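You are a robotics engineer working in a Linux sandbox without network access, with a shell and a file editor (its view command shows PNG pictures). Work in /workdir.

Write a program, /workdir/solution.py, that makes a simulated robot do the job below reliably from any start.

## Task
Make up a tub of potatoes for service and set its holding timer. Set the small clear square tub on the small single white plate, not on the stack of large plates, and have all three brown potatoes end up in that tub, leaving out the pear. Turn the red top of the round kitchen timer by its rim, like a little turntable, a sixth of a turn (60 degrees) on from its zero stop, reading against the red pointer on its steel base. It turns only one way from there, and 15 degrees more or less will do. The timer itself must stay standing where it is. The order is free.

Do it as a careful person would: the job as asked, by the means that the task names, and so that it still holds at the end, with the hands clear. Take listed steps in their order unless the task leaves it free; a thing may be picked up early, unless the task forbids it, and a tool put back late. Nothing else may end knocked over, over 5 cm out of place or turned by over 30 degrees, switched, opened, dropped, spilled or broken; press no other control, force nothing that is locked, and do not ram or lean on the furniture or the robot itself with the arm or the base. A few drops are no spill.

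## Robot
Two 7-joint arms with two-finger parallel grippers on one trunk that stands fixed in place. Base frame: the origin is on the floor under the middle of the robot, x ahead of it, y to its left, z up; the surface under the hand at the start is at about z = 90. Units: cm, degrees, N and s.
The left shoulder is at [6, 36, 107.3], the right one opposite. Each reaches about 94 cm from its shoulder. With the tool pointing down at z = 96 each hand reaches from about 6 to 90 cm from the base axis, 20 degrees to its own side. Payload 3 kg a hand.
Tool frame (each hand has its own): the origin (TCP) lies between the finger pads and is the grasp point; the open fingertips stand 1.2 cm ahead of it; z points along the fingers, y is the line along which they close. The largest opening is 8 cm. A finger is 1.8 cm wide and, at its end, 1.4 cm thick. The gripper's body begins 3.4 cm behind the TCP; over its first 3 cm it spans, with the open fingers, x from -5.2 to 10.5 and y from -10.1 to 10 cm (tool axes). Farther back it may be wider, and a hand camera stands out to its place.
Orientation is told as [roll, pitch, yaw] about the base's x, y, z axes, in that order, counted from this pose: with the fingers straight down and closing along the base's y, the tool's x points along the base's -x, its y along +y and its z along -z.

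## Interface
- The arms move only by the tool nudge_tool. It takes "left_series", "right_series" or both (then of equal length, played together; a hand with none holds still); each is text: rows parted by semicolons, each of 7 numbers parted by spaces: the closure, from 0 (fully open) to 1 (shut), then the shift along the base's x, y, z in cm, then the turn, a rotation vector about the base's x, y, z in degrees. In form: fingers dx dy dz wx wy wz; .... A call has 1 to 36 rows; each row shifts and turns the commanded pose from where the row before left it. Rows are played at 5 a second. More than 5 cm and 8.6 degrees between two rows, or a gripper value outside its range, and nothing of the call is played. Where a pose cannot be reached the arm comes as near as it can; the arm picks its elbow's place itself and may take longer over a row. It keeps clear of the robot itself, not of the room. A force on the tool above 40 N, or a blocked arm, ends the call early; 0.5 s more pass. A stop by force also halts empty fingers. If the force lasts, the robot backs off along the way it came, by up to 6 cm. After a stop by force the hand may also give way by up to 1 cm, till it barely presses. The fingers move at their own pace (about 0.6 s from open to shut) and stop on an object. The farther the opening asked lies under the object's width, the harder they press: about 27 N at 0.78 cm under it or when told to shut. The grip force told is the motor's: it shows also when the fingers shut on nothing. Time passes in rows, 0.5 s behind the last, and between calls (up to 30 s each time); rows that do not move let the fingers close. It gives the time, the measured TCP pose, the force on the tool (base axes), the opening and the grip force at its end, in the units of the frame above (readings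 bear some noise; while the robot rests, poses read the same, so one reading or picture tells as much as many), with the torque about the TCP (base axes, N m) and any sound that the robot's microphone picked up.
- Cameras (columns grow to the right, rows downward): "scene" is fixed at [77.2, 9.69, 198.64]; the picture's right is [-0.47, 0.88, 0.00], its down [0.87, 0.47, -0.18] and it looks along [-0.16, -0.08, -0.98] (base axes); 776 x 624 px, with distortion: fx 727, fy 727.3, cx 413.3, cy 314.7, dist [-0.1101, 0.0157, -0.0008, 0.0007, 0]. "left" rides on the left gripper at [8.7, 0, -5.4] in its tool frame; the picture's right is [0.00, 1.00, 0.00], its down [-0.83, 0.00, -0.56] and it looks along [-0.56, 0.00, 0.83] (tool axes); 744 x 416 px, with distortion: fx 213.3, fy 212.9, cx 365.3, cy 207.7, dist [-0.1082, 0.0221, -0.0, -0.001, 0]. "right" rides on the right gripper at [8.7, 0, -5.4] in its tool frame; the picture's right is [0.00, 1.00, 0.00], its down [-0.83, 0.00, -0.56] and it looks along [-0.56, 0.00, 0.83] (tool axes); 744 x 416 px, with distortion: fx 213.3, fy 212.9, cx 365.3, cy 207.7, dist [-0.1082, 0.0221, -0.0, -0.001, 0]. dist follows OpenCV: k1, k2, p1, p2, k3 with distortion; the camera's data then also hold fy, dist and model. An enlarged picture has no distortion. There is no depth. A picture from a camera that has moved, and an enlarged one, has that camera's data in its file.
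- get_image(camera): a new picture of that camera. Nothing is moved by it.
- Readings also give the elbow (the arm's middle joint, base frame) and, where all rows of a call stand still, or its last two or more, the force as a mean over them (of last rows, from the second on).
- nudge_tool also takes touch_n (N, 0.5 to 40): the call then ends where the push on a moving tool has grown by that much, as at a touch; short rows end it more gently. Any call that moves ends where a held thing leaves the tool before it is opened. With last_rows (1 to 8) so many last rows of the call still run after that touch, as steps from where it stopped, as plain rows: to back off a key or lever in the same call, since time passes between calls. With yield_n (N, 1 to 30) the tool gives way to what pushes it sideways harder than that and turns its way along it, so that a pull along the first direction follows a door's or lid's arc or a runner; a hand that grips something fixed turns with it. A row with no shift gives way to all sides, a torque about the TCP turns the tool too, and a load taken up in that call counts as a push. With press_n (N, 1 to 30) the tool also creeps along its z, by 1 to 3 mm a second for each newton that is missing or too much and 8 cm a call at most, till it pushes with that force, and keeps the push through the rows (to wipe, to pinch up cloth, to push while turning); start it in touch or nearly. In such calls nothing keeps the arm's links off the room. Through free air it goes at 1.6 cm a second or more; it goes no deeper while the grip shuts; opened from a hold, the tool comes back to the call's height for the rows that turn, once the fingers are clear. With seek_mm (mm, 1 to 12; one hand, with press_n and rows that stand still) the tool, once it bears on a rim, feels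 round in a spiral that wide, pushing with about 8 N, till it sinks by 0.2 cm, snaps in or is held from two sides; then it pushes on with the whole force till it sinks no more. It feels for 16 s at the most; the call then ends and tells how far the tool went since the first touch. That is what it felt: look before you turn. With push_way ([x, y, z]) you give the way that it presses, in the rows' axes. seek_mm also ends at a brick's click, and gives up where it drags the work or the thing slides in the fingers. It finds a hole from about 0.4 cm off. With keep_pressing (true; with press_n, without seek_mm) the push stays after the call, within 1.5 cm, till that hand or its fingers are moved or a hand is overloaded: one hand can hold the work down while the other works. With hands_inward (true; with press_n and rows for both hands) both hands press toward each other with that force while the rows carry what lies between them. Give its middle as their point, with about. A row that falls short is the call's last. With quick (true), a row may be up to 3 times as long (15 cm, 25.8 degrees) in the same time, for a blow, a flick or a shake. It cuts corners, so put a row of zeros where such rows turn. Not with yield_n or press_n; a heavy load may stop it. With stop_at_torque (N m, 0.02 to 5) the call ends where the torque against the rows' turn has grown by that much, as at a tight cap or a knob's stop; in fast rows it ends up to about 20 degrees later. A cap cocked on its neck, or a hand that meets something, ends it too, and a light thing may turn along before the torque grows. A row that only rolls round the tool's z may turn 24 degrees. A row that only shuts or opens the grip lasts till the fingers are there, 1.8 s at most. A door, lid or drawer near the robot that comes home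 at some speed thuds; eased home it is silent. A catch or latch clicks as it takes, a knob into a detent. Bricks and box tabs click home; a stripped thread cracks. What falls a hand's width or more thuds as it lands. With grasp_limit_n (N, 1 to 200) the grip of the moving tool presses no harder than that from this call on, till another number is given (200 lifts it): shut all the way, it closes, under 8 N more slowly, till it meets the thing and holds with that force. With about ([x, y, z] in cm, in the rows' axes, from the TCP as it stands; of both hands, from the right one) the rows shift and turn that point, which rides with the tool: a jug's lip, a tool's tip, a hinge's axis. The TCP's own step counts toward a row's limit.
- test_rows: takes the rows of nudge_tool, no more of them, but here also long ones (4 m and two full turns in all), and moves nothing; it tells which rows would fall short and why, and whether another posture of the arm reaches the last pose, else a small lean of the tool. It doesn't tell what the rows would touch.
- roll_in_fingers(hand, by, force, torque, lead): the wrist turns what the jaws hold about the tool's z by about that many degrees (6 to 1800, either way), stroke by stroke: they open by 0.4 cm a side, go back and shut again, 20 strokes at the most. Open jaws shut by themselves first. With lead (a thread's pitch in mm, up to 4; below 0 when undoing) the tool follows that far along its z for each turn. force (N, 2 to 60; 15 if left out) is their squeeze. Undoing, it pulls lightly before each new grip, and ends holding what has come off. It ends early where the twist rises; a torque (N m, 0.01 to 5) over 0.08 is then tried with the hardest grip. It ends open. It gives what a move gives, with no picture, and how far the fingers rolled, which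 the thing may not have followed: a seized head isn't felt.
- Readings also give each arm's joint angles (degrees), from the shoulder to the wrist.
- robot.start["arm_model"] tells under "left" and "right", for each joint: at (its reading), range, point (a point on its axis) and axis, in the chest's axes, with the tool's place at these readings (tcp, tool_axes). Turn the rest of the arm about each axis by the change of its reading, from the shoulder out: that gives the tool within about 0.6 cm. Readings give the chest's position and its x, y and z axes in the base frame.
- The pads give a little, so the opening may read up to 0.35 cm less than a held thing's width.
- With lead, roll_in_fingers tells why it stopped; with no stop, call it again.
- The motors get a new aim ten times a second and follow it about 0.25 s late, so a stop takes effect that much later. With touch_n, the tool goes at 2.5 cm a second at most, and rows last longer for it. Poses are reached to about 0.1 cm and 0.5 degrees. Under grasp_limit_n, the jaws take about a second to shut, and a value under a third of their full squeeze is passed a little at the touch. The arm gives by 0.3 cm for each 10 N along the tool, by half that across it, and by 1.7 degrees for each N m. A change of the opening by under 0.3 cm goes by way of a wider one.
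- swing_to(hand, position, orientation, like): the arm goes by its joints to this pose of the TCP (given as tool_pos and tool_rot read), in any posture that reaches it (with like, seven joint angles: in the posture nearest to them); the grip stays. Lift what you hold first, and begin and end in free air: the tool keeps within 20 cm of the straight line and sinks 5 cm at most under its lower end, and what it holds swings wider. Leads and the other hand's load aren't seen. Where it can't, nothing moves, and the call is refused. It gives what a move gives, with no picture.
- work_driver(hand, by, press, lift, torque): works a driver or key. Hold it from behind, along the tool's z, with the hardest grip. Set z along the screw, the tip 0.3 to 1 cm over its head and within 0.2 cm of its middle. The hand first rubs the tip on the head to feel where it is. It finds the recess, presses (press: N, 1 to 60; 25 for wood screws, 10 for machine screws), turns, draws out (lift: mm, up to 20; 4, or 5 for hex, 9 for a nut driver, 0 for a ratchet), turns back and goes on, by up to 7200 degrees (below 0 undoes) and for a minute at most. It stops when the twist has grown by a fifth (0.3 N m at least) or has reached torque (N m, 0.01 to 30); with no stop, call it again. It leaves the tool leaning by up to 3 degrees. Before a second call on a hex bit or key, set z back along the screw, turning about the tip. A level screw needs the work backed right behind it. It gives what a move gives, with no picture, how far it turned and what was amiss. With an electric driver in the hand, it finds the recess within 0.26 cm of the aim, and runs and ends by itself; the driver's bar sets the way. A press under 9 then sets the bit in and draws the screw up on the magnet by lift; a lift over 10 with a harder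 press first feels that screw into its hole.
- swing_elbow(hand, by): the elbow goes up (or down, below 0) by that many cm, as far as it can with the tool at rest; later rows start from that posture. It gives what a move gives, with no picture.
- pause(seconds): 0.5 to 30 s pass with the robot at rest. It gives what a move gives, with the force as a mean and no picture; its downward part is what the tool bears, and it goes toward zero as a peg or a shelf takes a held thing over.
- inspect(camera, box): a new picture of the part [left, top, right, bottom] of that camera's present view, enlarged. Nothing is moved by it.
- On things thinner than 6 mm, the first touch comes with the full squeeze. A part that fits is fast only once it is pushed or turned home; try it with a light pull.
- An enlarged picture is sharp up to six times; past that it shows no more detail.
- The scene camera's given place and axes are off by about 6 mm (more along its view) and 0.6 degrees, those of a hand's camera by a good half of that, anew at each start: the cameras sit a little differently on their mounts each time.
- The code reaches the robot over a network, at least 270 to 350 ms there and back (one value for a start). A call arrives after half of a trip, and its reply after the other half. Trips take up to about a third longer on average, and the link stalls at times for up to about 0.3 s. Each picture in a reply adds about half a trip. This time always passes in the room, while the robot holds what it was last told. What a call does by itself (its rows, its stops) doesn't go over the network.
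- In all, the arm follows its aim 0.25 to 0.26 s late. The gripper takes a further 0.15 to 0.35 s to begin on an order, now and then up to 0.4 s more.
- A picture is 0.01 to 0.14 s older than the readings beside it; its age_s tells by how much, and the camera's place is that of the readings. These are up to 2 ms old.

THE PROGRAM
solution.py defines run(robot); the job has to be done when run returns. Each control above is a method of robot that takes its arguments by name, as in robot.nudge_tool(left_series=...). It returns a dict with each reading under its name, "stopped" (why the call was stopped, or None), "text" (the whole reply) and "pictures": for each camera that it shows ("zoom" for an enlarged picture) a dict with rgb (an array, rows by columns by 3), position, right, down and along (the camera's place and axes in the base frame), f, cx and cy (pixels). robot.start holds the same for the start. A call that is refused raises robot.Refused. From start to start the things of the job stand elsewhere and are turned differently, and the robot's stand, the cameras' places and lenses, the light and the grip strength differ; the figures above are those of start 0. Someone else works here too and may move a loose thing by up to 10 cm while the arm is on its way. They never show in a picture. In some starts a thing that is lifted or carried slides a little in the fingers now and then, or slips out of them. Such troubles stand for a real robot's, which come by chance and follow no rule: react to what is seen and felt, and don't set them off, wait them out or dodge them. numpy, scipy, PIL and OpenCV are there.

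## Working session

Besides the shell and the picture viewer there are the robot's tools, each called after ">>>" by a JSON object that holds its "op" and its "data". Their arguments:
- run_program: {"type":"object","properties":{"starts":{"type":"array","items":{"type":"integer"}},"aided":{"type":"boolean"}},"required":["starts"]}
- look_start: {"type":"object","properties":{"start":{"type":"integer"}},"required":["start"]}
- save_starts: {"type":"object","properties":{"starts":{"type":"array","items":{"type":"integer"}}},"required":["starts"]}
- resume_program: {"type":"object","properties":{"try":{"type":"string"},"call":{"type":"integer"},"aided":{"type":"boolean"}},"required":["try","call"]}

Start 0 reads:
time: 0.0
left_tool_pos: [50.18, 30.73, 127.47]
left_tool_rot: [0.0, 0.0, 0.0]
left_force: [-1.4, 0.1, -0.1]
left_wrist_torque: [-0.03, -0.03, -0.01]
left_gripper_width: 7.99
left_gripper_force: 0.1
left_joint angles: [0.1, -19.5, 5.3, 109.2, 1.8, 90.2, 5.1]
left_elbow: [3.17, 35.38, 139.71]
right_tool_pos: [54.15, -11.52, 125.37]
right_tool_rot: [0.0, 0.0, 0.0]
right_force: [0.0, -0.3, -0.3]
right_wrist_torque: [0.01, 0.04, 0.02]
right_gripper_width: 8.0
right_gripper_force: 0.1
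right_joint angles: [21.6, -3.1, 5.2, 95.2, 0.3, 87.8, 26.8]
right_elbow: [11.75, -33.1, 139.41]
chest position: [0.01, -0.02, 107.3]
chest axes: [[1.0, -0.0004, 0.0], [0.0004, 1.0, 0.0], [0.0, 0.0, 1.0]]
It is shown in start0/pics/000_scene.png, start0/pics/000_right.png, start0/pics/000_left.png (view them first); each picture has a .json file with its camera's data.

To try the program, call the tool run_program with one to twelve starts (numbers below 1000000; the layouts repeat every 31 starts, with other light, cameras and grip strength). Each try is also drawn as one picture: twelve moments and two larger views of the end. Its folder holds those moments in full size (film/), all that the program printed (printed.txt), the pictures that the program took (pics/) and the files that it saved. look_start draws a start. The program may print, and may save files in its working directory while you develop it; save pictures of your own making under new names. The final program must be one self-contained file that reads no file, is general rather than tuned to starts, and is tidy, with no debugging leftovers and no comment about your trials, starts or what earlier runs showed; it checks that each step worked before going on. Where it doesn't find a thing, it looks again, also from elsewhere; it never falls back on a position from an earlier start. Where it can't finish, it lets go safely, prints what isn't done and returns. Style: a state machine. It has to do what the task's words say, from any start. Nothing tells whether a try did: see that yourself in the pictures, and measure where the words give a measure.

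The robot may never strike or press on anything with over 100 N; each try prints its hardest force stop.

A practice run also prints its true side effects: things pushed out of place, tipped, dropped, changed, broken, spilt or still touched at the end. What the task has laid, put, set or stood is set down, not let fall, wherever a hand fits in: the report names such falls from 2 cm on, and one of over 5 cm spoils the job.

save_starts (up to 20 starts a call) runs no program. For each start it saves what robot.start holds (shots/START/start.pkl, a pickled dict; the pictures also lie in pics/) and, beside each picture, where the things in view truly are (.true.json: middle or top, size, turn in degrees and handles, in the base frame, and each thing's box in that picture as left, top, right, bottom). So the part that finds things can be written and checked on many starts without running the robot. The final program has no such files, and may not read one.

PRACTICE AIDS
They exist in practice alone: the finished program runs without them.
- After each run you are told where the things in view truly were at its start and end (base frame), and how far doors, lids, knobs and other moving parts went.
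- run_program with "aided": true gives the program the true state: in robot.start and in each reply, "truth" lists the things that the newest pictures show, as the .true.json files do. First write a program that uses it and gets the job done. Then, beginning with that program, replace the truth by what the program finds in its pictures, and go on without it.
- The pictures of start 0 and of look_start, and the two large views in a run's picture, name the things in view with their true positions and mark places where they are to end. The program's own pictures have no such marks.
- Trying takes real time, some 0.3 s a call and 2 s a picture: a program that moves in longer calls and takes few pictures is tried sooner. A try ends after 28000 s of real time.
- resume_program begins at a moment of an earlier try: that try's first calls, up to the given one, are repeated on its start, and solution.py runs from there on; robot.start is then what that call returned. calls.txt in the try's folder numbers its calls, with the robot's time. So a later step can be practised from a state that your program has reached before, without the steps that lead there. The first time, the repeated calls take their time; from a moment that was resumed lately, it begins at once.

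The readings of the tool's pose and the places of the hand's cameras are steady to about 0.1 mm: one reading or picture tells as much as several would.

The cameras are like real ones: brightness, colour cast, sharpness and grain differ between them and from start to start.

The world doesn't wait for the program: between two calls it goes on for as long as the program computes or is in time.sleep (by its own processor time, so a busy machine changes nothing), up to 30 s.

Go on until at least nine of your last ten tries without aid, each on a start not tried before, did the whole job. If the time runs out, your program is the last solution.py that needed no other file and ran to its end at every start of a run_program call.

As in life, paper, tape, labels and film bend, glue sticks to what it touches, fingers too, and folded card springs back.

```bash
cd /workdir; ls -laR . | head -50; cat start0/pics/*.json; nproc; free -g; python3 -c "import cv2, scipy, numpy; print(cv2.__version__, scipy.__version__, numpy.__version__)"; pip list 2>/dev/null
```

```text
.:
total 16
drwxr-xr-x  4 agent agent 4096 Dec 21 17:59 .
drwxr-xr-x 22 root  root  4096 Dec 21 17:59 ..
drwxr-xr-x  2 agent agent 4096 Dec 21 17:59 pics
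drwxr-xr-x  3 agent agent 4096 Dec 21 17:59 start0

./pics:
total 8
drwxr-xr-x 2 agent agent 4096 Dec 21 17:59 .
drwxr-xr-x 4 agent agent 4096 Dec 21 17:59 ..

./start0:
total 12
drwxr-xr-x 3 agent agent 4096 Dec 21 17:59 .
drwxr-xr-x 4 agent agent 4096 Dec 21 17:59 ..
drwxr-xr-x 2 agent agent 4096 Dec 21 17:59 pics

./start0/pics:
total 1316
drwxr-xr-x 2 agent agent   4096 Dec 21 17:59 .
drwxr-xr-x 3 agent agent   4096 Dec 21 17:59 ..
-rw-r--r-- 1 agent agent    271 Jan  1  1970 000_left.json
-rw-r--r-- 1 agent agent 366800 Jan  1  1970 000_left.png
-rw-r--r-- 1 agent agent    272 Jan  1  1970 000_right.json
-rw-r--r-- 1 agent agent 363523 Jan  1  1970 000_right.png
-rw-r--r-- 1 agent agent    273 Jan  1  1970 000_scene.json
-rw-r--r-- 1 agent agent 589945 Jan  1  1970 000_scene.png
{"position": [41.47, 30.73, 132.84], "right": [0.0011, 1.0, -0.0004], "down": [0.8268, -0.0006, 0.5625], "along": [0.5625, -0.0009, -0.8268], "f": 213.3, "cx": 365.3, "cy": 207.7, "fy": 212.9, "dist": [-0.1082, 0.0221, -0.0, -0.001, 0], "model": "radial", "age_s": 0.033}{"position": [45.58, -11.52, 130.74], "right": [0.0006, 1.0, -0.0004], "down": [0.8268, -0.0002, 0.5625], "along": [0.5625, -0.0007, -0.8268], "f": 213.3, "cx": 365.3, "cy": 207.7, "fy": 212.9, "dist": [-0.1082, 0.0221, -0.0, -0.001, 0], "model": "radial", "age_s": 0.031}{"position": [77.2, 9.69, 198.64], "right": [-0.4728, 0.8812, 0.0], "down": [0.8669, 0.4652, -0.1789], "along": [-0.1576, -0.0846, -0.9839], "f": 727.0, "cx": 413.3, "cy": 314.7, "fy": 727.3, "dist": [-0.1101, 0.0157, -0.0008, 0.0007, 0], "model": "radial", "age_s": 0.026}2
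               total        used        free      shared  buff/cache   available
Mem:               3           0           3           0           0           3
Swap:              0           0           0
4.12.0 1.16.1 2.3.5
```

View /workdir/start0/pics/000_scene.png

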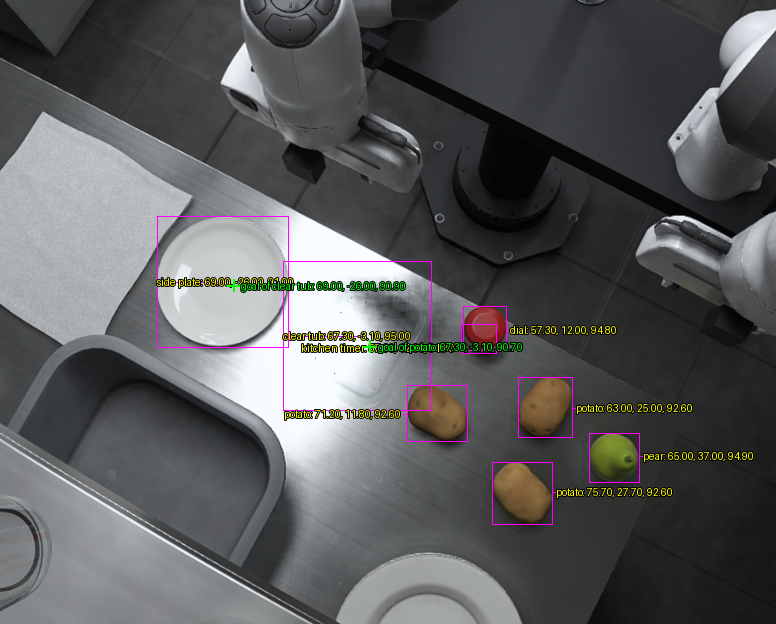

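View /workdir/start0/pics/000_right.png

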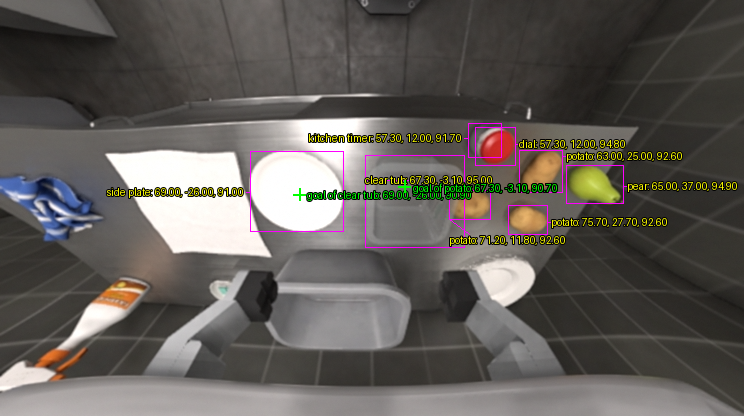

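View /workdir/start0/pics/000_left.png

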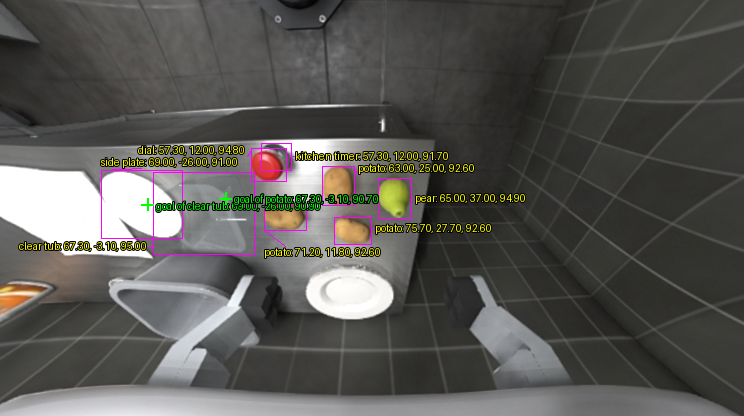

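>>> {"op": "save_starts", "data": {"starts": [0,1,2,3,4,5,6,7,8,9,10,11,12,13,14,15,16,17,18,19]}}

```text
shots/0: start.pkl, pics/000_scene.true.json, pics/000_right.true.json, pics/000_left.true.json
shots/1: start.pkl, pics/000_scene.true.json, pics/000_right.true.json, pics/000_left.true.json
shots/2: start.pkl, pics/000_scene.true.json, pics/000_right.true.json, pics/000_left.true.json
shots/3: start.pkl, pics/000_scene.true.json, pics/000_right.true.json, pics/000_left.true.json
shots/4: start.pkl, pics/000_scene.true.json, pics/000_right.true.json, pics/000_left.true.json
shots/5: start.pkl, pics/000_scene.true.json, pics/000_right.true.json, pics/000_left.true.json
shots/6: start.pkl, pics/000_scene.true.json, pics/000_right.true.json, pics/000_left.true.json
shots/7: start.pkl, pics/000_scene.true.json, pics/000_right.true.json, pics/000_left.true.json
shots/8: start.pkl, pics/000_scene.true.json, pics/000_right.true.json, pics/000_left.true.json
shots/9: start.pkl, pics/000_scene.true.json, pics/000_right.true.json, pics/000_left.true.json
shots/10: start.pkl, pics/000_scene.true.json, pics/000_right.true.json, pics/000_left.true.json
shots/11: start.pkl, pics/000_scene.true.json, pics/000_right.true.json, pics/000_left.true.json
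shots/12: start.pkl, pics/000_scene.true.json, pics/000_right.true.json, pics/000_left.true.json
shots/13: start.pkl, pics/000_scene.true.json, pics/000_right.true.json, pics/000_left.true.json
shots/14: start.pkl, pics/000_scene.true.json, pics/000_right.true.json, pics/000_left.true.json
shots/15: start.pkl, pics/000_scene.true.json, pics/000_right.true.json, pics/000_left.true.json
shots/16: start.pkl, pics/000_scene.true.json, pics/000_right.true.json, pics/000_left.true.json
shots/17: start.pkl, pics/000_scene.true.json, pics/000_right.true.json, pics/000_left.true.json
shots/18: start.pkl, pics/000_scene.true.json, pics/000_right.true.json, pics/000_left.true.json
shots/19: start.pkl, pics/000_scene.true.json, pics/000_right.true.json, pics/000_left.true.json
```

```bash
cd /workdir; ls -R shots/0; cat shots/0/pics/*.true.json; python3 -c "
import pickle
d=pickle.load(open('shots/0/start.pkl','rb'))
for k,v in d.items():
    if k=='pictures':
        for c,p in v.items(): print(c,{a:(b if a!='rgb' else b.shape) for a,b in p.items()})
    else: print(k,':',v)
"
```

```text
shots/0:
pics
start.pkl

shots/0/pics:
000_left.json
000_left.png
000_left.true.json
000_right.json
000_right.png
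000_right.true.json
000_scene.json
000_scene.png
000_scene.true.json
{"time_s": 0.0, "things": [{"name": "clear tub", "centre": [67.3, -3.1, 95.0], "size": [17.6, 16.2, 10.0], "yaw": -1.0, "tilt": 0, "foot_top_z": [90.0, 100.0], "box": [153, 172, 254, 254]}, {"name": "side plate", "centre": [69.0, -26.0, 91.0], "size": [20.0, 19.7, 2.0], "yaw": 180.0, "tilt": 0, "foot_top_z": [90.0, 92.0], "box": [101, 170, 182, 238]}, {"name": "potato", "centre": [71.2, 11.8, 92.6], "size": [9.1, 6.6, 5.3], "yaw": -90.0, "tilt": 0, "foot_top_z": [90.0, 95.3], "box": [264, 204, 306, 230]}, {"name": "potato", "centre": [63.0, 25.0, 92.6], "size": [9.1, 6.5, 5.3], "yaw": 180.0, "tilt": 0, "foot_top_z": [90.0, 95.3], "box": [322, 166, 354, 205]}, {"name": "potato", "centre": [75.7, 27.7, 92.6], "size": [9.2, 6.4, 5.2], "yaw": -113.0, "tilt": 0, "foot_top_z": [90.0, 95.2], "box": [334, 217, 371, 244]}, {"name": "dial", "centre": [57.3, 12.0, 94.8], "moves": "turns", "axis": [0.0, 0.0, -1.0], "pivot": [57.3, 12.0, 93.9], "now": 0.0, "shut_open": [0.0, 355.0], "box": [251, 148, 286, 181]}, {"name": "pear", "centre": [65.0, 37.0, 94.9], "size": [6.9, 6.8, 9.7], "yaw": 180.0, "tilt": 0, "foot_top_z": [90.0, 99.7], "box": [378, 178, 411, 218]}, {"name": "kitchen timer", "centre": [57.3, 12.0, 91.7], "size": [6.2, 6.2, 3.4], "yaw": 105.0, "tilt": 0, "foot_top_z": [90.0, 93.4], "box": [261, 143, 291, 170]}]}{"time_s": 0.0, "things": [{"name": "clear tub", "centre": [67.3, -3.1, 95.0], "size": [17.6, 16.2, 10.0], "yaw": -1.0, "tilt": 0, "foot_top_z": [90.0, 100.0], "box": [365, 155, 464, 247]}, {"name": "side plate", "centre": [69.0, -26.0, 91.0], "size": [20.0, 19.7, 2.0], "yaw": 180.0, "tilt": 0, "foot_top_z": [90.0, 92.0], "box": [250, 151, 343, 231]}, {"name": "potato", "centre": [71.2, 11.8, 92.6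], "size": [9.1, 6.6, 5.3], "yaw": -90.0, "tilt": 0, "foot_top_z": [90.0, 95.3], "box": [449, 190, 490, 219]}, {"name": "potato", "centre": [63.0, 25.0, 92.6], "size": [9.1, 6.5, 5.3], "yaw": 180.0, "tilt": 0, "foot_top_z": [90.0, 95.3], "box": [519, 150, 562, 192]}, {"name": "potato", "centre": [75.7, 27.7, 92.6], "size": [9.2, 6.4, 5.2], "yaw": -113.0, "tilt": 0, "foot_top_z": [90.0, 95.2], "box": [508, 205, 547, 234]}, {"name": "dial", "centre": [57.3, 12.0, 94.8], "moves": "turns", "axis": [0.0, 0.0, -1.0], "pivot": [57.3, 12.0, 93.9], "now": 0.0, "shut_open": [0.0, 355.0], "box": [475, 127, 515, 165]}, {"name": "pear", "centre": [65.0, 37.0, 94.9], "size": [6.9, 6.8, 9.7], "yaw": 180.0, "tilt": 0, "foot_top_z": [90.0, 99.7], "box": [566, 165, 623, 203]}, {"name": "kitchen timer", "centre": [57.3, 12.0, 91.7], "size": [6.2, 6.2, 3.4], "yaw": 105.0, "tilt": 0, "foot_top_z": [90.0, 93.4], "box": [468, 123, 501, 157]}]}{"time_s": 0.0, "things": [{"name": "clear tub", "centre": [67.3, -3.1, 95.0], "size": [17.6, 16.2, 10.0], "yaw": -1.0, "tilt": 0, "foot_top_z": [90.0, 100.0], "box": [283, 261, 431, 410]}, {"name": "side plate", "centre": [69.0, -26.0, 91.0], "size": [20.0, 19.7, 2.0], "yaw": 180.0, "tilt": 0, "foot_top_z": [90.0, 92.0], "box": [157, 216, 288, 347]}, {"name": "potato", "centre": [71.2, 11.8, 92.6], "size": [9.1, 6.6, 5.3], "yaw": -90.0, "tilt": 0, "foot_top_z": [90.0, 95.3], "box": [407, 385, 467, 441]}, {"name": "potato", "centre": [63.0, 25.0, 92.6], "size": [9.1, 6.5, 5.3], "yaw": 180.0, "tilt": 0, "foot_top_z": [90.0, 95.3], "box": [518, 377, 572, 437]}, {"name": "potato", "centre": [75.7, 27.7, 92.6], "size": [9.2, 6.4, 5.2], "yaw": -113.0, "tilt": 0, "foot_top_z": [90.0, 95.2], "box": [492, 462, 552, 524]}, {"name": "dial", "centre": [57.3, 12.0, 94.8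], "moves": "turns", "axis": [0.0, 0.0, -1.0], "pivot": [57.3, 12.0, 93.9], "now": 0.0, "shut_open": [0.0, 355.0], "box": [463, 306, 506, 350]}, {"name": "pear", "centre": [65.0, 37.0, 94.9], "size": [6.9, 6.8, 9.7], "yaw": 180.0, "tilt": 0, "foot_top_z": [90.0, 99.7], "box": [589, 433, 639, 482]}, {"name": "kitchen timer", "centre": [57.3, 12.0, 91.7], "size": [6.2, 6.2, 3.4], "yaw": 105.0, "tilt": 0, "foot_top_z": [90.0, 93.4], "box": [461, 324, 496, 353]}]}stopped : None
text : time: 0.0
left_tool_pos: [50.18, 30.73, 127.47]
left_tool_rot: [0.0, 0.0, 0.0]
left_force: [-1.4, 0.1, -0.1]
left_wrist_torque: [-0.03, -0.03, -0.01]
left_gripper_width: 7.99
left_gripper_force: 0.1
left_joint angles: [0.1, -19.5, 5.3, 109.2, 1.8, 90.2, 5.1]
left_elbow: [3.17, 35.38, 139.71]
right_tool_pos: [54.15, -11.52, 125.37]
right_tool_rot: [0.0, 0.0, 0.0]
right_force: [0.0, -0.3, -0.3]
right_wrist_torque: [0.01, 0.04, 0.02]
right_gripper_width: 8.0
right_gripper_force: 0.1
right_joint angles: [21.6, -3.1, 5.2, 95.2, 0.3, 87.8, 26.8]
right_elbow: [11.75, -33.1, 139.41]
chest position: [0.01, -0.02, 107.3]
chest axes: [[1.0, -0.0004, 0.0], [0.0004, 1.0, 0.0], [0.0, 0.0, 1.0]]
time : 0.0
left_tool_pos : [50.18, 30.73, 127.47]
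left_tool_rot : [0.0, 0.0, 0.0]
left_force : [-1.4, 0.1, -0.1]
left_wrist_torque : [-0.03, -0.03, -0.01]
left_gripper_width : 7.99
left_gripper_force : 0.1
left_joint angles : [0.1, -19.5, 5.3, 109.2, 1.8, 90.2, 5.1]
left_elbow : [3.17, 35.38, 139.71]
right_tool_pos : [54.15, -11.52, 125.37]
right_tool_rot : [0.0, 0.0, 0.0]
right_force : [0.0, -0.3, -0.3]
right_wrist_torque : [0.01, 0.04, 0.02]
right_gripper_width : 8.0
right_gripper_force : 0.1
right_joint angles : [21.6, -3.1, 5.2, 95.2, 0.3, 87.8, 26.8]
right_elbow : [11.75, -33.1, 139.41]
chest position : [0.01, -0.02, 107.3]
chest axes : [[1.0, -0.0004, 0.0], [0.0004, 1.0, 0.0], [0.0, 0.0, 1.0]]
scene {'position': array([ 77.2 ,   9.69, 198.64]), 'right': array([-0.4728,  0.8812,  0.    ]), 'down': array([ 0.8669,  0.4652, -0.1789]), 'along': array([-0.1576, -0.0846, -0.9839]), 'f': 727.0, 'cx': 413.3, 'cy': 314.7, 'fy': 727.3, 'dist': array([-0.1101,  0.0157, -0.0008,  0.0007,  0.    ]), 'model': 'radial', 'age_s': 0.026, 'rgb': (624, 776, 3)}
right {'position': array([ 45.58, -11.52, 130.74]), 'right': array([ 6.e-04,  1.e+00, -4.e-04]), 'down': array([ 8.268e-01, -2.000e-04,  5.625e-01]), 'along': array([ 5.625e-01, -7.000e-04, -8.268e-01]), 'f': 213.3, 'cx': 365.3, 'cy': 207.7, 'fy': 212.9, 'dist': array([-0.1082,  0.0221, -0.    , -0.001 ,  0.    ]), 'model': 'radial', 'age_s': 0.031, 'rgb': (416, 744, 3)}
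left {'position': array([ 41.47,  30.73, 132.84]), 'right': array([ 1.1e-03,  1.0e+00, -4.0e-04]), 'down': array([ 8.268e-01, -6.000e-04,  5.625e-01]), 'along': array([ 0.5625, -0.0009, -0.8268]), 'f': 213.3, 'cx': 365.3, 'cy': 207.7, 'fy': 212.9, 'dist': array([-0.1082,  0.0221, -0.    , -0.001 ,  0.    ]), 'model': 'radial', 'age_s': 0.033, 'rgb': (416, 744, 3)}
arm_model : {'left': {'at': [0.12, -19.48, 5.33, 109.25, 1.77, 90.16, 5.12], 'range': [[-164.0, 164.0], [-99.0, 99.0], [-164.0, 164.0], [6.0, 174.0], [-164.0, 164.0], [-33.0, 179.0], [-209.0, 119.0]], 'point': [[6.0, 36.0, 0.0], [6.0, 36.0, 0.0], [-4.54, 36.02, 29.79], [3.21, 35.24, 32.53], [41.41, 31.54, 40.88], [41.41, 31.54, 40.88], [50.17, 30.75, 30.18]], 'axis': [[0.0, 0.0, -1.0], [0.002, 1.0, 0.0], [0.3335, -0.0007, -0.9428], [0.0896, 0.9955, 0.031], [-0.996, 0.0898, -0.0027], [0.0898, 0.996, 0.0001], [0.0002, -0.0001, 1.0]], 'slides': [False, False, False, False, False, False, False], 'tcp': [50.17, 30.75, 20.18], 'tool_axes': [[-1.0, 0.0004, 0.0002], [0.0004, 1.0, 0.0001], [-0.0002, 0.0001, -1.0]]}, 'right': {'at': [21.6, -3.08, 5.19, 95.25, 0.28, 87.81, 26.79], 'range': [[-164.0, 164.0], [-99.0, 99.0], [-164.0, 164.0], [6.0, 174.0], [-164.0, 164.0], [-33.0, 179.0], [-209.0, 119.0]], 'point': [[6.0, -36.0, 0.0], [6.0, -36.0, 0.0], [4.42, -36.63, 31.55], [11.77, -32.91, 32.0], [46.3, -15.45, 38.78], [46.3, -15.45, 38.78], [54.15, -11.49, 28.08]], 'axis': [[0.0, 0.0, 1.0], [-0.3681, 0.9298, 0.0], [-0.05, -0.0198, 0.9986], [-0.4506, 0.8927, -0.0049], [0.8922, 0.4501, -0.038], [-0.4504, 0.8928, 0.0], [0.0001, 0.0, -1.0]], 'slides': [False, False, False, False, False, False, False], 'tcp': [54.15, -11.49, 18.08], 'tool_axes': [[-1.0, 0.0003, -0.0001], [0.0003, 1.0, 0.0], [0.0001, 0.0, -1.0]]}}
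```

>>> {"op": "save_starts", "data": {"starts": [20,21,22,23,24,25,26,27,28,29,30]}}

```text
shots/20: start.pkl, pics/000_scene.true.json, pics/000_right.true.json, pics/000_left.true.json
shots/21: start.pkl, pics/000_scene.true.json, pics/000_right.true.json, pics/000_left.true.json
shots/22: start.pkl, pics/000_scene.true.json, pics/000_right.true.json, pics/000_left.true.json
shots/23: start.pkl, pics/000_scene.true.json, pics/000_right.true.json, pics/000_left.true.json
shots/24: start.pkl, pics/000_scene.true.json, pics/000_right.true.json, pics/000_left.true.json
shots/25: start.pkl, pics/000_scene.true.json, pics/000_right.true.json, pics/000_left.true.json
shots/26: start.pkl, pics/000_scene.true.json, pics/000_right.true.json, pics/000_left.true.json
shots/27: start.pkl, pics/000_scene.true.json, pics/000_right.true.json, pics/000_left.true.json
shots/28: start.pkl, pics/000_scene.true.json, pics/000_right.true.json, pics/000_left.true.json
shots/29: start.pkl, pics/000_scene.true.json, pics/000_right.true.json, pics/000_left.true.json
shots/30: start.pkl, pics/000_scene.true.json, pics/000_right.true.json, pics/000_left.true.json
```

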